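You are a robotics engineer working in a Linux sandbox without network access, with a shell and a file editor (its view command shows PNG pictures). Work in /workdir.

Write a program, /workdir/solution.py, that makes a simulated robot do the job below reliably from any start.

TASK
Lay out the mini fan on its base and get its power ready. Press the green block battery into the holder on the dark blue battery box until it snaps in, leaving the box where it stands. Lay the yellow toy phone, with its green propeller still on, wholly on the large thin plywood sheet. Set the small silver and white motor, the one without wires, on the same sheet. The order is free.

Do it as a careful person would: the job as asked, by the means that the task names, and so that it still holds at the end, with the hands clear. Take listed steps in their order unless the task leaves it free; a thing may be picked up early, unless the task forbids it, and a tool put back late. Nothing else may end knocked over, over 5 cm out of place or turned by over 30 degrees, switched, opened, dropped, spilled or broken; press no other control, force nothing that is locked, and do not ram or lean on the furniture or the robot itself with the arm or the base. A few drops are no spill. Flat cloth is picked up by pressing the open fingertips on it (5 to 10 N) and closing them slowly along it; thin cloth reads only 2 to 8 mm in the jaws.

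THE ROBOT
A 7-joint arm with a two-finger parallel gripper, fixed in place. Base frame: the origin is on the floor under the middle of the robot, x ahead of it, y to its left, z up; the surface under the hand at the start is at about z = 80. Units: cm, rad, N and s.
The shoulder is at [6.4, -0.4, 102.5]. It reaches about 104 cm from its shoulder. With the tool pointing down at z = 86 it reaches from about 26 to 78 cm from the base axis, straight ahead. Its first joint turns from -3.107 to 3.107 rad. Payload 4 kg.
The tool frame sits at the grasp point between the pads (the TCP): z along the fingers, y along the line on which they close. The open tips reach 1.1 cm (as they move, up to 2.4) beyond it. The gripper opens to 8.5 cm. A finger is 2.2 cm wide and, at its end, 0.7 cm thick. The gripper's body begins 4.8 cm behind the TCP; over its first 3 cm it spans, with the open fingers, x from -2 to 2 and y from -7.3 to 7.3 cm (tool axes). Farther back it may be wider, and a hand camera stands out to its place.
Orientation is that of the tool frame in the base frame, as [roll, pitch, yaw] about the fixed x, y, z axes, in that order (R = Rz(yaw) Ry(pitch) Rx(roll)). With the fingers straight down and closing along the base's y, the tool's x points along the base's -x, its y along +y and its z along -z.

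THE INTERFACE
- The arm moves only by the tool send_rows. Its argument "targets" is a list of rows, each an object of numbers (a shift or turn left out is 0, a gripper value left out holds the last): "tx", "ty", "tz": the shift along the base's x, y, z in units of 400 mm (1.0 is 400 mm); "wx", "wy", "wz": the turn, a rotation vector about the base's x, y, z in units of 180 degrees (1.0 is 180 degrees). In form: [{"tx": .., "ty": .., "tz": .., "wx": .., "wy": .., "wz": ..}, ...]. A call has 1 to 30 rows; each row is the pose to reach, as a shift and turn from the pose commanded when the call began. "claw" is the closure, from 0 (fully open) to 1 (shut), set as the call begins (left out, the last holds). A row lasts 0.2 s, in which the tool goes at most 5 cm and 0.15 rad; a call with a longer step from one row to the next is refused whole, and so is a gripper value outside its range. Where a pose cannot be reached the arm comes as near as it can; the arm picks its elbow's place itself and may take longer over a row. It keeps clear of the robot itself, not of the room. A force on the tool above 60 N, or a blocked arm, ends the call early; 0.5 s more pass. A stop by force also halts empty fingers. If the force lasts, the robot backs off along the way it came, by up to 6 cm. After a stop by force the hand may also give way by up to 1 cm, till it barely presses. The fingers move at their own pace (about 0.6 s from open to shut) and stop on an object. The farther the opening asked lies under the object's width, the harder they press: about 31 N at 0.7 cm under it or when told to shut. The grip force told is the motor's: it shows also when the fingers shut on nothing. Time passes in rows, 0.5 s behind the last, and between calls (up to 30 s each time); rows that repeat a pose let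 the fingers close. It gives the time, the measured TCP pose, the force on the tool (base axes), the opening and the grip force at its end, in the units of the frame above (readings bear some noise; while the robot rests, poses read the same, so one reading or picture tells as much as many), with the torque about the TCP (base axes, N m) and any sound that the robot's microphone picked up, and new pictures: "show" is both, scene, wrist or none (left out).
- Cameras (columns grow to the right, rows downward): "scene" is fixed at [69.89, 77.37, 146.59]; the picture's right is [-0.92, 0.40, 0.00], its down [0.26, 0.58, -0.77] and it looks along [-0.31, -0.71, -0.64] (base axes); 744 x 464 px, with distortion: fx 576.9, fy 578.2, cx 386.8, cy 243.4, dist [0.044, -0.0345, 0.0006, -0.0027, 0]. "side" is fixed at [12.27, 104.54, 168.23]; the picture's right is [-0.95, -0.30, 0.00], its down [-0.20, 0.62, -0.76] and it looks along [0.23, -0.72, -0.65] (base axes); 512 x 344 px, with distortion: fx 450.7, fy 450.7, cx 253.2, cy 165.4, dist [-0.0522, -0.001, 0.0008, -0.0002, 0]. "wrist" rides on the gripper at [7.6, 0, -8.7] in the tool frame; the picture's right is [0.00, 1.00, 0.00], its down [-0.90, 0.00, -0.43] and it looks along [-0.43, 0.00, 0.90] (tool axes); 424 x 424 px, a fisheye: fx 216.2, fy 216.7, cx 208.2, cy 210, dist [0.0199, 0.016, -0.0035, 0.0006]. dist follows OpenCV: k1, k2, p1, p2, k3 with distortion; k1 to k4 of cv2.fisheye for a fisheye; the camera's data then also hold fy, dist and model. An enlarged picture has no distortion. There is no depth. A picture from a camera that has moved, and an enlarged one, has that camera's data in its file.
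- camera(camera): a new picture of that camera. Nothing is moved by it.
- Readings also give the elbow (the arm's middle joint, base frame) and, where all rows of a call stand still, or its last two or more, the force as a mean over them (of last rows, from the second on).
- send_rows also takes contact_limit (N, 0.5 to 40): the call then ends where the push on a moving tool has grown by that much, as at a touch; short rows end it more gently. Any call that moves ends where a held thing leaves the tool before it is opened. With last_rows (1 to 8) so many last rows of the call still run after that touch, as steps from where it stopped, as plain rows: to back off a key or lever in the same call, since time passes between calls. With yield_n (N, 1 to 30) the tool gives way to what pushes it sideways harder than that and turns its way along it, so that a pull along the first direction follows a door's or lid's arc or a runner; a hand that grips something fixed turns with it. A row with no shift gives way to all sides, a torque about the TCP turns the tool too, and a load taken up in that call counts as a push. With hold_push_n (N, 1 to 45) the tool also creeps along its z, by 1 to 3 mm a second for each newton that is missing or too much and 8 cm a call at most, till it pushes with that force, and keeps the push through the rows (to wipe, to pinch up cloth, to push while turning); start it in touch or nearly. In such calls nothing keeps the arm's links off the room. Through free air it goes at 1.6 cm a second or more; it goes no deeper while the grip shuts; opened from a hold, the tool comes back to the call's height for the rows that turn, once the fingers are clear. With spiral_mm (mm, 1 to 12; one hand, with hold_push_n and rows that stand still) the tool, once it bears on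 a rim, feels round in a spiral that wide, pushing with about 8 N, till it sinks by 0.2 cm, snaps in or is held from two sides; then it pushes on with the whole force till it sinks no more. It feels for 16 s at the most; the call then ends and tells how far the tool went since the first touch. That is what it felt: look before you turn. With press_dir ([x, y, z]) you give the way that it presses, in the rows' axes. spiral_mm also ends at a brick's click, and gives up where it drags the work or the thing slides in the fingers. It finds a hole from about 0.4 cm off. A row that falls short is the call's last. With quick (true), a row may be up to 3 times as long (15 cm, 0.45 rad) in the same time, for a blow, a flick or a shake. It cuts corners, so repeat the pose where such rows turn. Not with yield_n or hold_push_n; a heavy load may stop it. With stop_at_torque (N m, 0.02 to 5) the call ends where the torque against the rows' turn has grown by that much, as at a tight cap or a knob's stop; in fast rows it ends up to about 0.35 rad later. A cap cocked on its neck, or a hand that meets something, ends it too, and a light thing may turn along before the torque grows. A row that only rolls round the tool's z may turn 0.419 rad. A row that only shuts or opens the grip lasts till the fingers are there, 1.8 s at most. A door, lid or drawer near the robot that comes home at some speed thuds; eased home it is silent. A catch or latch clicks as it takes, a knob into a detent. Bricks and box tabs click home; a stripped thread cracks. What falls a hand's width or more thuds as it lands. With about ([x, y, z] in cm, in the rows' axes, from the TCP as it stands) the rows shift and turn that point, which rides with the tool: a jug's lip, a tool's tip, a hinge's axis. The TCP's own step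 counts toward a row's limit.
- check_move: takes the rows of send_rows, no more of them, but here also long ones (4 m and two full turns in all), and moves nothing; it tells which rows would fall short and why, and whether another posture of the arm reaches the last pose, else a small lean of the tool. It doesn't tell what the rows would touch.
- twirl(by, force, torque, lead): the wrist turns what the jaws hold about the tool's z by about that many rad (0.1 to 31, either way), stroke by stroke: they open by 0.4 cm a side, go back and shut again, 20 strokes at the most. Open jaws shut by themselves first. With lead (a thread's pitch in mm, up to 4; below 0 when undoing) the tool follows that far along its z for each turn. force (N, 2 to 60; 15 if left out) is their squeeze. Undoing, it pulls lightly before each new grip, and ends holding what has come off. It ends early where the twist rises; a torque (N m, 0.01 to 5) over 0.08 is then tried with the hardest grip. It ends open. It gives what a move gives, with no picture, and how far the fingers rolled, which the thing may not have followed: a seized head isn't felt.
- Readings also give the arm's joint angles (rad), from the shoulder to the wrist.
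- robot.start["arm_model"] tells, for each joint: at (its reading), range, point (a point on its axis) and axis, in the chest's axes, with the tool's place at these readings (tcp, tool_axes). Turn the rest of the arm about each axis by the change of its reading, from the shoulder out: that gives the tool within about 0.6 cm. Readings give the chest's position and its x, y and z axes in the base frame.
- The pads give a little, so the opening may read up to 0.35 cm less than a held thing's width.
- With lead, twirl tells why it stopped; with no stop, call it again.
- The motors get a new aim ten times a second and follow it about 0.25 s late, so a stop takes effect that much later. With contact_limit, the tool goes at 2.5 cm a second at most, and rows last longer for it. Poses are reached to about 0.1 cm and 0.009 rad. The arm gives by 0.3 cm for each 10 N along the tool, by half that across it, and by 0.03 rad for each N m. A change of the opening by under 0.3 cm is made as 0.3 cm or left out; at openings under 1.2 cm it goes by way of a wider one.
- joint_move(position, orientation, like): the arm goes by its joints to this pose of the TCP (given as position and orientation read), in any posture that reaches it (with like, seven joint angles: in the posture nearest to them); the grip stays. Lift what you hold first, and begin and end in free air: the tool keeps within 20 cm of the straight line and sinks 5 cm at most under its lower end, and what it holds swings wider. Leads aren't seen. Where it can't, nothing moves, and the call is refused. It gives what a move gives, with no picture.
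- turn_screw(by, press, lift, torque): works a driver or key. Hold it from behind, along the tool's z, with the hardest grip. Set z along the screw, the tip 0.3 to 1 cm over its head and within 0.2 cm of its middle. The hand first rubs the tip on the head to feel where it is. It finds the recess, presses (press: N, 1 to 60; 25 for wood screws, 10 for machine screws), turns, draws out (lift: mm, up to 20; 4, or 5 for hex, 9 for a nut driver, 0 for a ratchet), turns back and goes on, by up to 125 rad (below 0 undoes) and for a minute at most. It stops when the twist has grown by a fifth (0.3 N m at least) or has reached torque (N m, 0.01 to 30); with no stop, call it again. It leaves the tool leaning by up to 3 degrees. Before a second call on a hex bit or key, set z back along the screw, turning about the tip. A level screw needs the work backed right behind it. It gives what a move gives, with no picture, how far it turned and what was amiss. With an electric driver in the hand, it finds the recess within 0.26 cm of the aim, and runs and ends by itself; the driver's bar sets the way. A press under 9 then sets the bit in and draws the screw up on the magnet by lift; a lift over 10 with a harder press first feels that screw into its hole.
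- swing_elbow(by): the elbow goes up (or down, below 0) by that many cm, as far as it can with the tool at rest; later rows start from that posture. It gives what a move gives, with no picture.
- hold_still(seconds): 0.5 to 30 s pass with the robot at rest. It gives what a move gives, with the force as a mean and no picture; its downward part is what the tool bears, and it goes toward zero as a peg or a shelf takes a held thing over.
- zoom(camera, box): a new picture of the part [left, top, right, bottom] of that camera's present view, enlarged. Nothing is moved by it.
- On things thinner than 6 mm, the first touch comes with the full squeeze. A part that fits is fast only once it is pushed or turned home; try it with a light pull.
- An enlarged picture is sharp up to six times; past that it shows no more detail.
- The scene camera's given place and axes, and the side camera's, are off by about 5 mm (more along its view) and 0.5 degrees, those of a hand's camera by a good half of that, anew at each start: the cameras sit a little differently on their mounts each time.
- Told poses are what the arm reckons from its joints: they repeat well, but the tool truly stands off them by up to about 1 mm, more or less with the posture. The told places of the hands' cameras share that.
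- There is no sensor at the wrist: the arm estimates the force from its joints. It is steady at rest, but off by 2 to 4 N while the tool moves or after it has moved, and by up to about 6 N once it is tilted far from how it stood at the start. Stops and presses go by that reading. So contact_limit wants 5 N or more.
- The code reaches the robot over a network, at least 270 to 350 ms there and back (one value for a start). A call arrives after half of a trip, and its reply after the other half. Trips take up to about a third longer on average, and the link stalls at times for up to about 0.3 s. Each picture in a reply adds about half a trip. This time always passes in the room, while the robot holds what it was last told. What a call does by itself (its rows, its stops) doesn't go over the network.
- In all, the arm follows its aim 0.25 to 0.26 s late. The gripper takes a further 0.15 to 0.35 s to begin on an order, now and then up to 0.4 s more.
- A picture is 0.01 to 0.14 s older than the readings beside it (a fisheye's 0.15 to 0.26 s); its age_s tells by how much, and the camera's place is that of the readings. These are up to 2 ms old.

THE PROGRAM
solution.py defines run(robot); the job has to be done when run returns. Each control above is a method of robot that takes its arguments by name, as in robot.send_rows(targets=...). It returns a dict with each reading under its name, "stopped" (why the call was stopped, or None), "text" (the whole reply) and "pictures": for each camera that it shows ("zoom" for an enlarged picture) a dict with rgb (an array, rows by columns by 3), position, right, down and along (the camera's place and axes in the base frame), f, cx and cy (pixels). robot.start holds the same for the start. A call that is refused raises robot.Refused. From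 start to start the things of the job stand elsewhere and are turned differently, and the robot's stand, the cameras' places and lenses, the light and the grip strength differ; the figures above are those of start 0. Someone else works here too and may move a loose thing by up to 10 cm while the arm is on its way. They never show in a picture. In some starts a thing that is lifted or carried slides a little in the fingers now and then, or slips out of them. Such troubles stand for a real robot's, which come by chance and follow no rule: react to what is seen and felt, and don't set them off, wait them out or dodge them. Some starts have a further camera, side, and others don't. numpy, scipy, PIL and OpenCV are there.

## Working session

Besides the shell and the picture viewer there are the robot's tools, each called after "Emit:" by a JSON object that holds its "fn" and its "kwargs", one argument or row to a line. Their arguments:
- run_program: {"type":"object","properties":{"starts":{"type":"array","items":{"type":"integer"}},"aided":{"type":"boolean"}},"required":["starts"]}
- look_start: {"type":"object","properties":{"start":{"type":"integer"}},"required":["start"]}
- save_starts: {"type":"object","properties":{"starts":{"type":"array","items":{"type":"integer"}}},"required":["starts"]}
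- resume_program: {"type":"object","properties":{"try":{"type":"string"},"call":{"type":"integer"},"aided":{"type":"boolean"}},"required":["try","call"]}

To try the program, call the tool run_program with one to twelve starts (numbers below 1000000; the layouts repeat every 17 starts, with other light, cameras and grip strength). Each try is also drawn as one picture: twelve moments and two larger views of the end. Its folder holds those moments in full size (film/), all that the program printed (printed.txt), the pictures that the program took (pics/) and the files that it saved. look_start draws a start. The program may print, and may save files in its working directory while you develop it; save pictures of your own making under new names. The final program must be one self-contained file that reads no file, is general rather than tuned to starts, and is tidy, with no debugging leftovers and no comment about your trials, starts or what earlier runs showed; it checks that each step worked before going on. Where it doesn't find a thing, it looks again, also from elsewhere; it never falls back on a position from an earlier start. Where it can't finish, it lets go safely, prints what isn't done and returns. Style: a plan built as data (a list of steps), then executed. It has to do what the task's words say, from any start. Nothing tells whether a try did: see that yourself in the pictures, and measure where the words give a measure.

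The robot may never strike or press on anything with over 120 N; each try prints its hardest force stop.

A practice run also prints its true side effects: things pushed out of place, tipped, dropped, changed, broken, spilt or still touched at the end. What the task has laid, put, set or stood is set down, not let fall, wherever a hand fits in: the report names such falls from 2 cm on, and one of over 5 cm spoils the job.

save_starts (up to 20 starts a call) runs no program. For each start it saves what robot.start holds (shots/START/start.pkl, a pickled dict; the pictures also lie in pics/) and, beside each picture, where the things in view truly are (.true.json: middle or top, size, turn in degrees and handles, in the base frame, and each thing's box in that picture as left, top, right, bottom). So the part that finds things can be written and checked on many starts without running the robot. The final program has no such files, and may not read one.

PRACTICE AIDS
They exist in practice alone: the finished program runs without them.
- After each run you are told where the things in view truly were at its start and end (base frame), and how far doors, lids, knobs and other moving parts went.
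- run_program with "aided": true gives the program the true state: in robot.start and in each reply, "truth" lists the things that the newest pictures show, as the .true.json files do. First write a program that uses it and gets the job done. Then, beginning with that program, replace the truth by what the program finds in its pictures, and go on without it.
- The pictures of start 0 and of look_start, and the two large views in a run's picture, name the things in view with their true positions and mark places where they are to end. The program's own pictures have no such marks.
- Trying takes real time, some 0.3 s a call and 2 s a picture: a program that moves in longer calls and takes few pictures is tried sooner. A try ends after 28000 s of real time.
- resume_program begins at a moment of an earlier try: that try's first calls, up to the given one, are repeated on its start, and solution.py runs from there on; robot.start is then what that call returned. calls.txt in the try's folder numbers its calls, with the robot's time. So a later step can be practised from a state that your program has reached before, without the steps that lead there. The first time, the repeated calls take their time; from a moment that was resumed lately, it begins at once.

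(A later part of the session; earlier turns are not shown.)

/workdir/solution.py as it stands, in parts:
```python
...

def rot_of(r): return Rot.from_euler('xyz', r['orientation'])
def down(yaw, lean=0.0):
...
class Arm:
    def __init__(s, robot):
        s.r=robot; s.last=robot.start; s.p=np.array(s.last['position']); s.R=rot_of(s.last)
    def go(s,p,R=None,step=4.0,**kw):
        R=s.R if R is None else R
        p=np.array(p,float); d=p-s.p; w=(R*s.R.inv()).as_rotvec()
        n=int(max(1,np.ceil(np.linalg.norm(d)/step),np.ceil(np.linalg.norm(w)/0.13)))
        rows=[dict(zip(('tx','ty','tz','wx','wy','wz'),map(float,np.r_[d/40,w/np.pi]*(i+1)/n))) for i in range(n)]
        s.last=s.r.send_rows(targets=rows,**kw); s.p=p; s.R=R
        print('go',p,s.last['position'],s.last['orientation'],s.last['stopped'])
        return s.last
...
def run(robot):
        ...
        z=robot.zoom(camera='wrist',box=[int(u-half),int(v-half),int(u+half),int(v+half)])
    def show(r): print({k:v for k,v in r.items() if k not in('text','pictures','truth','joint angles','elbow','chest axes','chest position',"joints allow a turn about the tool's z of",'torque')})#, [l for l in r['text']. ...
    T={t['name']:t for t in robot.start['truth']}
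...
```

View /workdir/pics/a.png

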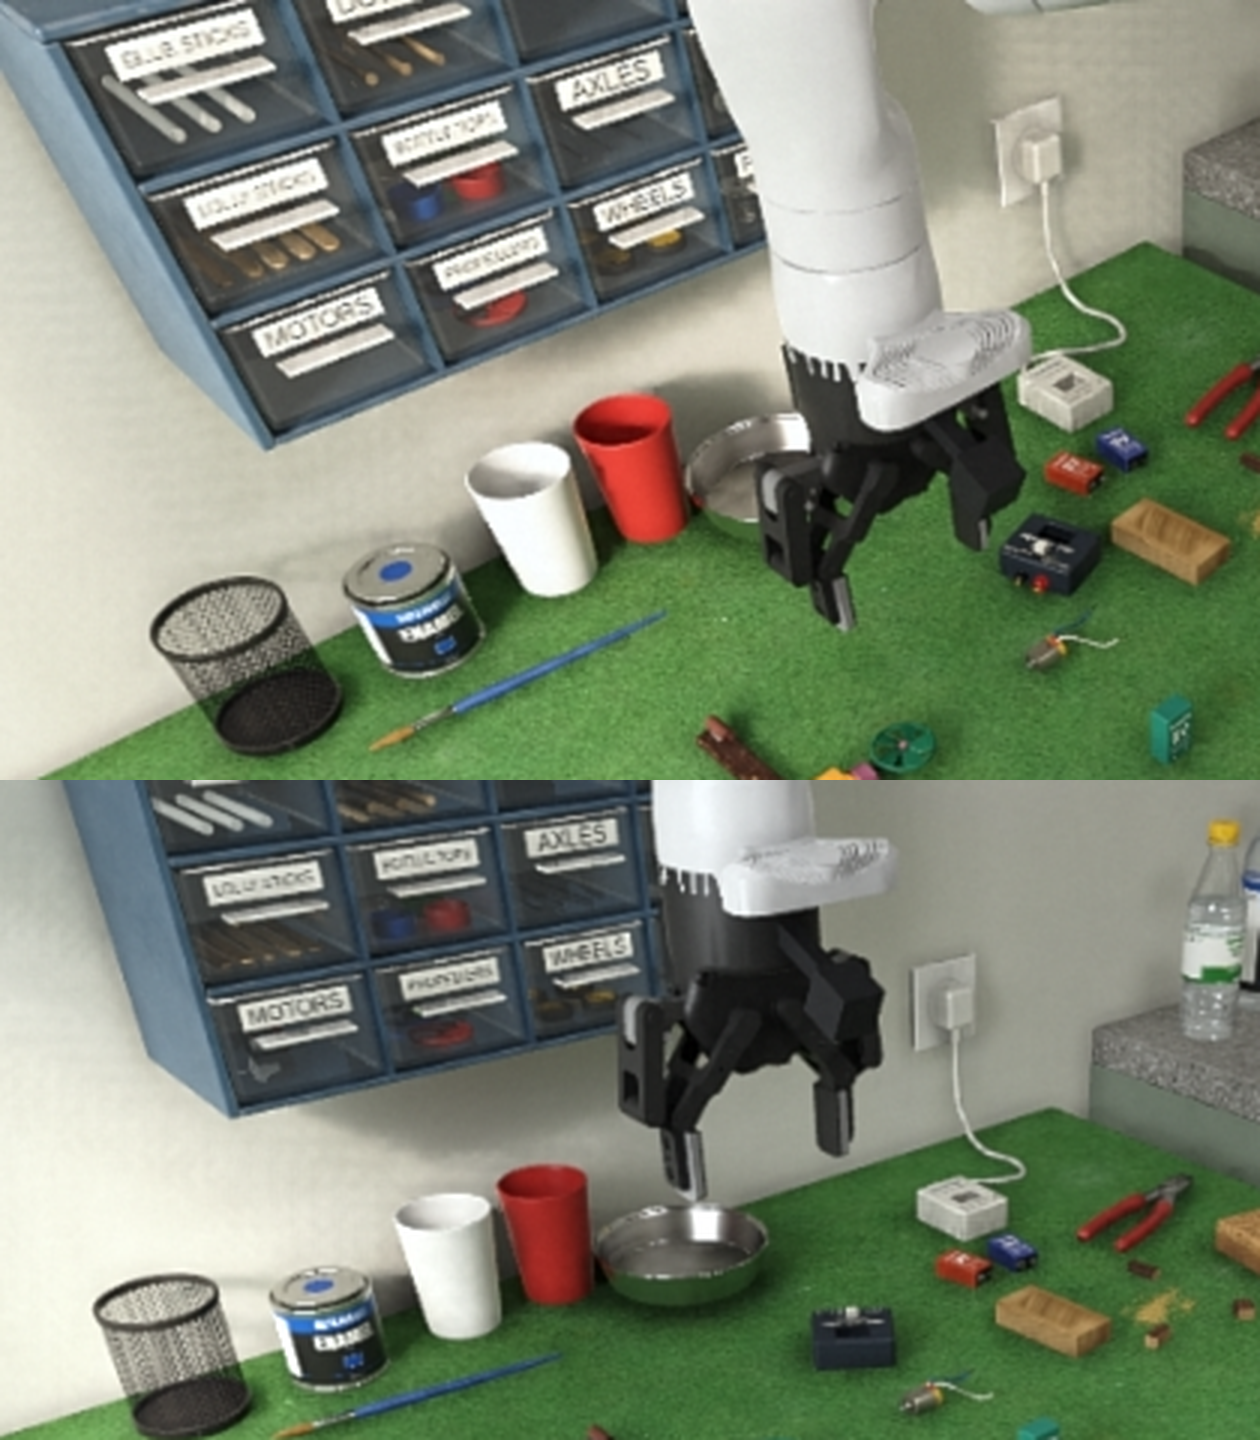

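```bash
cd /workdir && cat > dev/motion0.py <<'E'
import math, pickle
from dataclasses import dataclass, replace
import cv2
import numpy as np
from scipy.spatial.transform import Rotation

UP = np.array([0.0, 0.0, 1.0])
DOWN = np.diag([-1.0, 1.0, -1.0])
def wrap(a): return (a + math.pi) % math.tau - math.pi
def turn(axis, a): return Rotation.from_euler(axis, a).as_matrix()

@dataclass(frozen=True)
class Pose:
    point: np.ndarray
    yaw: float
    lean: float = 0.0
    @property
    def axes(self): return turn('z', self.yaw) @ turn('y', -self.lean) @ DOWN
    def moved(self, shift): return replace(self, point=self.point + shift)

class Arm:
    def __init__(self, robot):
        self.robot = robot; self.reading = robot.start
        m = robot.start['arm_model']; pts = np.array(m['point']); chest = np.array(robot.start['chest position'])
        self.shoulder = chest + [pts[0][0], pts[0][1], pts[1][2]]
        self.upper = np.linalg.norm(pts[3]-pts[1]); self.fore = np.linalg.norm(pts[5]-pts[3]); self.hand = np.linalg.norm(m['tcp']-pts[5])
    @property
    def axes(self): return Rotation.from_euler('xyz', self.reading['orientation']).as_matrix()
    @property
    def pose(self):
        R = self.axes; yaw = math.atan2(-R[0,1], R[1,1])
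        z = turn('z', -yaw) @ R[:,2]
        return Pose(np.array(self.reading['position']), yaw, math.atan2(z[0], -z[2]))
    def posture(self, pose):
        R = pose.axes; span = pose.point - self.hand*R[:,2] - self.shoulder
        d = np.linalg.norm(span); az = math.atan2(span[1], span[0])
        c = (d*d + self.fore**2 - self.upper**2)/(2*d*self.fore)
        el = math.asin(span[2]/d) - math.acos(min(c,1))
        f = np.array([math.cos(el)*math.cos(az), math.cos(el)*math.sin(az), math.sin(el)])
        h = np.cross(f, R[:,2])
        return d, az, math.atan2(-h @ R[:,0], h @ R[:,1]) % math.tau
    def call(self, name, **kw):
        self.reading = getattr(self.robot, name)(**kw); return self.reading
    def move(self, goal, speed=4.0, **kw):
        here = self.pose
        _, az0, t0 = self.posture(here); _, az1, t1 = self.posture(goal)
        q = self.reading['joint angles'][6] + math.pi
        t0 = q + wrap(t0 - q)
        want = t1 - t0 + az1 - az0
        spin = want + wrap(goal.yaw - here.yaw - want)
        d = goal.point - here.point
        n = int(max(1, math.ceil(np.linalg.norm(d)/speed), math.ceil(math.hypot(spin, goal.lean-here.lean)/0.13)))
        path = [Pose(here.point + d*k/n, here.yaw + spin*k/n, here.lean + (goal.lean-here.lean)*k/n) for k in range(1, n+1)]
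        p0, R0 = here.point, self.axes
        for i in range(0, n, 20):
            part = path[i:i+20]
            rows = [dict(zip(('tx','ty','tz','wx','wy','wz'), map(float, np.r_[(p.point-p0)/40, Rotation.from_matrix(p.axes @ R0.T).as_rotvec()/math.pi]))) for p in part]
            r = self.call('send_rows', targets=rows, **kw)
            p0, R0 = part[-1].point, part[-1].axes
        print('move', np.round(goal.point,2), round(goal.yaw,2), round(goal.lean,2), 'tw', round(t1,2), 'err', np.round(self.pose.point-goal.point,2), r['joint angles'], r['stopped'])
        return r
def proj(pic,P):
    d=np.atleast_2d(P)-pic['position']; x=d@pic['right'];y=d@pic['down'];z=d@pic['along']
    if pic.get('model')=='fisheye':
        r=np.hypot(x,y)+1e-12; t=np.arctan2(r,z);k=pic['dist']; td=t*(1+k[0]*t**2+k[1]*t**4+k[2]*t**6+k[3]*t**8)
        a,b=x/r*td,y/r*td
    else: a,b=x/z,y/z
    return np.c_[pic['cx']+pic['f']*a,pic['cy']+pic.get('fy',pic['f'])*b]
E
cat dev/motion0.py > solution.py; cat >> solution.py <<'E'
def run(robot):
    a=Arm(robot); out=[]; T={}
    def note(r):
        for t in r.get('truth',[]):
            if t['name']=='rechargeable block battery' and t['tilt']!=0: continue
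            T[t['name']]=t
    note(robot.start)
    def keep(tag,pic): out.append(dict(tag=tag,pic=pic,position=a.reading['position'],orientation=a.reading['orientation'],width=a.reading['gripper_width']))
    CAM=np.array([7.6,0,-8.7])
    def zoom(tag,P,rad):
        R=a.axes
        pic=dict(robot.start['pictures']['wrist']); R0=Rotation.from_euler('xyz',robot.start['orientation']).as_matrix()
        for k in ('right','down','along'): pic[k]=R@R0.T@pic[k]
        pic['position']=a.pose.point+R@CAM
        u,v=proj(pic,P)[0]; half=max(30,216*math.atan(rad/np.linalg.norm(P-pic['position'])))
        b=np.clip([u-half,v-half,u+half,v+half],0,424).astype(int).tolist()
        z=robot.zoom(camera='wrist',box=b); note(z); keep(tag,z['pictures']['zoom'])
    def aim(P,tw,lean,dist,tilt):
        yaw=math.atan2(P[1],P[0]-6)+tw
        h=np.array([math.cos(yaw),math.sin(yaw),0])
        eye=P+dist*(UP*math.cos(tilt)-h*math.sin(tilt))
        p=Pose(eye,yaw,lean)
        return p.moved(-p.axes@CAM)
    first=Pose(np.array([54.,-12,112]),0.2)
    az=a.posture(first)
    try:
        r=a.call('joint_move',position=first.point.tolist(),orientation=Rotation.from_matrix(first.axes).as_euler('xyz').tolist(),like=[az[1],0.45,0,1.15,0,1.55,az[2]-math.pi])
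        print('jm',r['time_s'],r['position'],r['joint angles'],r['stopped'])
    except robot.Refused as e: print('refused',e)
    for P in (first,Pose(np.array([52.,25,112]),0.8),Pose(np.array([38.,52,112]),1.35)):
        r=a.move(P,show='wrist'); note(r); keep('survey',r['pictures']['wrist'])
    P=np.array(T['plywood sheet']['centre']); a.move(aim(P,0.5,0,30,0.15)); zoom('sheet',P,14)
    P=np.array(T['toy phone bottle']['centre'])+[0,-2.5,0]; a.move(aim(P,0.5,0,20,0.15)); zoom('phone',P,10)
    P=np.array(T['spare motor']['centre']); a.move(aim(P,0.5,0,18,0.15)); zoom('motor',P,5)
    C=np.array([42.,-3,80])
    for tw,lean,dist,tilt in ((0.4,0,22,0.2),(0.4,0.4,30,0.55),(1.9,0,30,0.4),(3.4,0,21,0.0),(3.4,-0.45,26,0.0),(1.9,-0.4,23,-0.15)):
        a.move(aim(C,tw,lean,dist,tilt)); zoom('cal',C,6.5)
    P=np.array(T['rechargeable block battery']['centre'])
    a.move(aim(P,1.9,0,18,0.45)); zoom('battery',P,5)
    a.move(aim(P,0.5,0,18,0.45)); zoom('battery',P,5)
    P=np.array(T['wired motor']['centre']); a.move(aim(P,0.5,0,20,0.3)); zoom('wired',P,5)
    P=np.array(T['battery box']['centre'])+[0,0,1.3]
    far=max(0,P[0]-66)
    a.move(aim(P,0.3,min(0.55,far*0.03),20,0.4+far*0.022)); zoom('box',P,6)
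    if far<9:
        a.move(aim(P,1.3,0,20,0.3)); zoom('box',P,6)
    pickle.dump((out,T),open('out.pkl','wb'))
E
```

```text
(no output)
```

Emit:
{"fn": "run_program", "kwargs": {
  "starts": [1,7],
  "aided": true
}}

```text
start 1: the program ran to its end; ended at 68 s after 32 calls; force stops 0; side effects: none; picture: runs/006_start1/film.png
truly, at the start (base frame, cm): battery box middle [69.6, 1.3, 81.3], turned 147.0 degrees; toy phone bottle middle [51.8, 29.7, 81.0], turned 87.0 degrees; plywood sheet middle [31.1, 52.1, 80.3], turned -140.0 degrees; spare motor middle [37.0, 20.8, 80.8], turned -90.0 degrees; rechargeable block battery middle [39.0, 8.0, 82.4], turned -90.0 degrees
truly, at the end (base frame, cm): battery box middle [69.6, 1.3, 81.3], turned 147.0 degrees; toy phone bottle middle [51.8, 29.7, 81.0], turned 87.0 degrees; plywood sheet middle [31.1, 52.1, 80.3], turned -140.0 degrees; spare motor middle [37.0, 20.8, 80.8], turned -90.0 degrees; battery box switch middle [70.3, 2.3, 83.0], slid to -0.0 (shut 0.0, open 0.8); red push-in terminal middle [70.5, 4.4, 80.9], turned to -0.0 degrees (shut 0.0, open 90.0); black push-in terminal middle [72.1, 3.4, 80.9], turned to 0.0 degrees (shut 0.0, open 90.0); rechargeable block battery middle [67.3, -9.5, 80.8], turned -78.0 degrees; steel parts dish middle [82.5, 10.0, 82.1], turned -90.0 degrees; blue motor lead middle [53.3, 4.4, 80.9]; push-on toy wheel middle [82.2, 14.6, 105.5], turned -90.0 degrees; rechargeable block battery middle [66.9, -14.8, 80.8], turned -98.0 degrees; wired motor middle [52.5, 7.7, 80.8], turned 90.0 degrees; bottom right parts cabinet drawer middle [86.5, 5.9, 107.0], slid to 0.0 (shut 0.0, open 12.5); white motor lead middle [51.4, 4.7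, 80.9]; sawn pine block middle [55.0, -8.5, 81.0], turned 5.0 degrees
truly, parts that move: battery box switch slides from 0 (shut) to 8 (open) mm: -0 at the start, -0 to -0 on the way, -0 at the end; middle right parts cabinet drawer slides from 0 (shut) to 125 (open) mm: 0 at the start, 0 to 0 on the way, 0 at the end; middle second parts cabinet drawer slides from 0 (shut) to 125 (open) mm: 0 at the start, 0 to 0 on the way, 0 at the end; glue gun trigger slides from 0 (shut) to 12 (open) mm: -0 at the start, -0 to -0 on the way, -0 at the end; red push-in terminal turns from 0 (shut) to 90 (open) degrees: -0 at the start, -0 to -0 on the way, -0 at the end; pinwheel pin turns from 0 (shut) to 360 (open) degrees: 0 at the start, 0 to 0 on the way, 0 at the end; black push-in terminal turns from 0 (shut) to 90 (open) degrees: 0 at the start, 0 to 0 on the way, 0 at the end; white spare motor shaft turns from 0 (shut) to 360 (open) degrees: -0 at the start, -0 to -0 on the way, -0 at the end
jm 14.1 [53.99, -11.99, 112.03] [-0.209, 0.442, 0.068, 1.049, -0.03, 1.648, -2.669] None
move [ 54. -12. 112.] 0.2 0.0 tw 0.45 err [-0.02  0.03 -0.09] [-0.209, 0.442, 0.07, 1.054, -0.03, 1.646, -2.677] None
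move [ 52.  25. 112.] 0.8 0.0 tw 0.3 err [ 0.08 -0.19  0.07] [0.405, 0.545, -0.185, 0.892, 0.094, 1.721, -2.889] None
move [ 38.  52. 112.] 1.35 0.0 tw 0.33 err [-0.08  0.16  0.  ] [1.004, 0.923, -0.208, 0.159, 0.188, 2.061, -2.834] None
move [ 30.94  55.21 101.26] 1.62 0 tw 0.48 err [ 0.08 -0.06  0.05] [1.023, 0.785, -0.325, 0.822, 0.229, 1.559, -2.779] None
move [54.15 31.17 92.08] 1.04 0 tw 0.46 err [-0.13  0.11 -0.09] [0.487, 0.737, -0.171, 1.194, 0.119, 1.223, -2.759] None
move [39.27 25.16 89.9 ] 1.09 0 tw 0.44 err [ 0.14 -0.08  0.07] [0.494, 0.436, -0.211, 1.827, 0.124, 0.885, -2.817] None
move [45.07 -1.99 92.86] 0.32 0 tw 0.37 err [-0.01  0.01 -0.04] [-0.009, 0.33, 0.068, 1.871, -0.038, 0.942, -2.728] None
move [ 36.97  -4.65 100.52] 0.32 0.4 tw 0.95 err [-0.04 -0.01 -0.03] [-0.201, -0.162, 0.178, 2.231, -0.318, 0.782, -2.253] None
move [42.99 -6.96 98.93] 1.82 0 tw 2.0 err [-0.05 -0.02  0.05] [-0.098, 0.216, 0.113, 1.803, -0.026, 1.119, -1.108] None
move [34.52 -4.33 92.3 ] 3.32 0 tw 3.47 err [ 0.03  0.04 -0.04] [-0.229, 0.133, -0.093, 2.169, 0.026, 0.841, 0.3] None
move [38.99 -3.53 94.86] 3.32 -0.45 tw 4.0 err [ 0.01 -0.04  0.07] [-0.332, -0.049, -0.031, 2.384, -0.485, 0.447, 0.883] None
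move [40.28  3.84 91.77] 1.82 -0.4 tw 1.03 err [-0.01  0.02  0.01] [0.201, 0.332, -0.33, 2.044, 0.606, 0.991, -2.244] None
move [39.12  7.81 89.91] 2.14 0 tw 1.91 err [ 0.06  0.09 -0.01] [-0.18, 0.33, -0.513, 2.053, 0.22, 0.812, -1.464] None
move [38.83  7.85 89.91] 0.74 0 tw 0.5 err [-0.07 -0.11 -0.04] [0.077, 0.283, -0.187, 2.073, 0.072, 0.791, -2.712] None
move [53.83  8.74 91.21] 0.66 0 tw 0.48 err [ 0.05  0.05 -0.03] [0.084, 0.559, -0.145, 1.56, 0.086, 1.038, -2.728] None
move [68.91  1.07 92.52] 0.32 0.11 tw 0.33 err [-0.04 -0.07  0.08] [-0.023, 0.777, -0.045, 1.091, 0.003, 1.166, -2.831] None
move [70.02  2.94 93.01] 1.32 0 tw 1.27 err [-0.05  0.08 -0.09] [-0.04, 0.915, -0.239, 0.817, 0.188, 1.426, -1.955] None

start 7: the program ran to its end; ended at 66 s after 32 calls; force stops 0; side effects: none; picture: runs/006_start7/film.png
truly, at the start (base frame, cm): battery box middle [70.6, 8.1, 81.3], turned -95.0 degrees; toy phone bottle middle [56.8, 34.7, 81.0], turned 87.0 degrees; plywood sheet middle [33.7, 62.5, 80.3], turned 154.0 degrees; spare motor middle [42.0, 25.8, 80.8], turned -90.0 degrees; rechargeable block battery middle [44.0, 13.0, 82.4], turned -90.0 degrees; wood offcut middle [53.0, -9.0, 80.5], turned -75.0 degrees; sawn pine block middle [60.0, -3.5, 81.0], turned 5.0 degrees; wired motor middle [57.5, 12.7, 80.8], turned 90.0 degrees; wood offcut middle [51.5, -18.0, 80.5], turned -35.0 degrees; wood offcut middle [62.5, -17.0, 80.4], turned 5.0 degrees; rechargeable block battery middle [72.3, -4.5, 80.8], turned -78.0 degrees; ringed propeller middle [56.9, 26.6, 81.6], turned -90.0 degrees; rechargeable block battery middle [71.9, -9.8, 80.8], turned -98.0 degrees; sanding block middle [56.0, -28.0, 81.5], turned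 -10.0 degrees; stalked bottle cap middle [57.1, 28.6, 81.0], turned 89.0 degrees; pliers middle [70.3, -26.3, 80.8], turned -75.0 degrees
truly, at the end (base frame, cm): battery box middle [70.6, 8.1, 81.3], turned -95.0 degrees; toy phone bottle middle [56.8, 34.7, 81.0], turned 87.0 degrees; plywood sheet middle [33.7, 62.5, 80.3], turned 154.0 degrees; spare motor middle [42.0, 25.8, 80.8], turned -90.0 degrees; battery box switch middle [69.3, 8.2, 83.0], slid to -0.0 (shut 0.0, open 0.8); black push-in terminal middle [67.5, 9.2, 80.9], turned to 0.0 degrees (shut 0.0, open 90.0); red push-in terminal middle [67.4, 7.4, 80.9], turned to 0.0 degrees (shut 0.0, open 90.0); blue motor lead middle [58.3, 9.4, 80.9]; wired motor middle [57.5, 12.7, 80.8], turned 90.0 degrees; rechargeable block battery middle [72.3, -4.5, 80.8], turned -78.0 degrees; white motor lead middle [56.4, 9.7, 80.9]; steel parts dish middle [87.5, 15.0, 82.1], turned -90.0 degrees; sawn pine block middle [60.0, -3.5, 81.0], turned 5.0 degrees; push-on toy wheel middle [87.2, 19.6, 105.5], turned -90.0 degrees; rechargeable block battery middle [71.9, -9.8, 80.8], turned -98.0 degrees; push-on toy wheel middle [87.2, 23.6, 105.5], turned -90.0 degrees
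truly, parts that move: black push-in terminal turns from 0 (shut) to 90 (open) degrees: 0 at the start, 0 to 0 on the way, 0 at the end; battery box switch slides from 0 (shut) to 8 (open) mm: -0 at the start, -0 to -0 on the way, -0 at the end; red push-in terminal turns from 0 (shut) to 90 (open) degrees: 0 at the start, 0 to 0 on the way, 0 at the end; pinwheel pin turns from 0 (shut) to 360 (open) degrees: 0 at the start, 0 to 0 on the way, 0 at the end; white spare motor shaft turns from 0 (shut) to 360 (open) degrees: -0 at the start, -0 to -0 on the way, -0 at the end; wired motor shaft turns from 0 (shut) to 360 (open) degrees: 0 at the start, 0 to 0 on the way, 0 at the end
jm 15.7 [53.96, -12.0, 111.97] [-0.225, 0.443, 0.044, 1.049, -0.021, 1.649, -2.676] None
move [ 54. -12. 112.] 0.2 0.0 tw 0.44 err [-0.04  0.01 -0.02] [-0.225, 0.443, 0.044, 1.049, -0.021, 1.649, -2.676] None
move [ 52.  25. 112.] 0.8 0.0 tw 0.3 err [0.09 0.04 0.1 ] [0.426, 0.543, -0.161, 0.892, 0.091, 1.717, -2.901] None
move [ 38.  52. 112.] 1.35 0.0 tw 0.33 err [-0.06 -0.02 -0.02] [0.998, 0.916, -0.225, 0.176, 0.202, 2.054, -2.831] None
move [ 33.44  65.61 101.26] 1.65 0 tw 0.48 err [  3.45 -10.62   8.12] [1.047, 0.997, -0.218, 0.087, 0.204, 2.056, -2.789] None
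move [59.03 36.23 92.08] 1.06 0 tw 0.47 err [-0.   -0.05  0.02] [0.531, 0.92, -0.188, 0.827, 0.152, 1.405, -2.747] None
move [44.13 30.22 89.9 ] 1.12 0 tw 0.45 err [ 0.03 -0.    0.06] [0.518, 0.576, -0.232, 1.583, 0.152, 1.0, -2.815] None
move [45.07 -1.99 92.86] 0.32 0 tw 0.37 err [0.05 0.06 0.05] [-0.014, 0.328, 0.051, 1.869, -0.023, 0.941, -2.747] None
move [ 36.97  -4.65 100.52] 0.32 0.4 tw 0.95 err [-0.02 -0.03 -0.09] [-0.227, -0.155, 0.159, 2.225, -0.326, 0.789, -2.239] None
move [42.99 -6.96 98.93] 1.82 0 tw 2.0 err [0.06 0.01 0.05] [-0.12, 0.223, 0.087, 1.794, -0.024, 1.127, -1.108] None
move [34.52 -4.33 92.3 ] 3.32 0 tw 3.47 err [-0.06 -0.01 -0.02] [-0.262, 0.129, -0.115, 2.173, 0.017, 0.836, 0.316] None
move [38.99 -3.53 94.86] 3.32 -0.45 tw 4.0 err [-0.05 -0.03  0.05] [-0.354, -0.049, -0.058, 2.382, -0.475, 0.449, 0.859] None
move [40.28  3.84 91.77] 1.82 -0.4 tw 1.03 err [ 0.05  0.04 -0.09] [0.197, 0.337, -0.335, 2.039, 0.606, 0.993, -2.238] None
move [44.14 12.82 89.91] 2.23 0 tw 1.91 err [ 0.04 -0.05  0.13] [-0.073, 0.461, -0.545, 1.861, 0.298, 0.902, -1.522] None
move [43.85 12.83 89.91] 0.83 0 tw 0.5 err [ 0.01  0.03 -0.11] [0.178, 0.403, -0.195, 1.888, 0.103, 0.855, -2.745] None
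move [58.75 13.84 91.21] 0.74 0 tw 0.48 err [-0.04 -0.   -0.05] [0.169, 0.681, -0.145, 1.33, 0.093, 1.143, -2.717] None
move [69.79  7.74 92.57] 0.42 0.14 tw 0.34 err [-0.05 -0.05  0.04] [0.058, 0.794, -0.086, 1.063, 0.023, 1.15, -2.838] None
move [70.85  9.77 93.01] 1.42 0 tw 1.28 err [ 0.06 -0.    0.  ] [0.082, 0.972, -0.225, 0.689, 0.19, 1.497, -1.944] None
```

```bash
cd /workdir; ls runs
```

```text
002_start0
003_start0
004_start0
005_start0
006_start1
006_start7
```

```bash
cd /workdir && python3 - <<'E'
s=open('solution.py').read()
s=s.replace("""        return p.moved(-p.axes@CAM)
""","""        p=p.moved(-p.axes@CAM)
        if a.posture(p)[0]>70.5: return aim(P,tw,lean+0.04,dist,tilt+0.02)
        return p
""")
s=s.replace("        print('move'","        if np.linalg.norm(self.pose.point-goal.point)>0.4 or r['stopped']: print('move'")
s=s.replace("Pose(np.array([38.,52,112]),1.35)","Pose(np.array([35.,49,111]),1.35)")
s=s.replace("print('jm',r['time_s'],r['position'],r['joint angles'],r['stopped'])","print('jm',r['time_s'],r['stopped'])")
open('solution.py','w').write(s)
open('dev/collect1.py','w').write(s)
E
```

```text
(no output)
```

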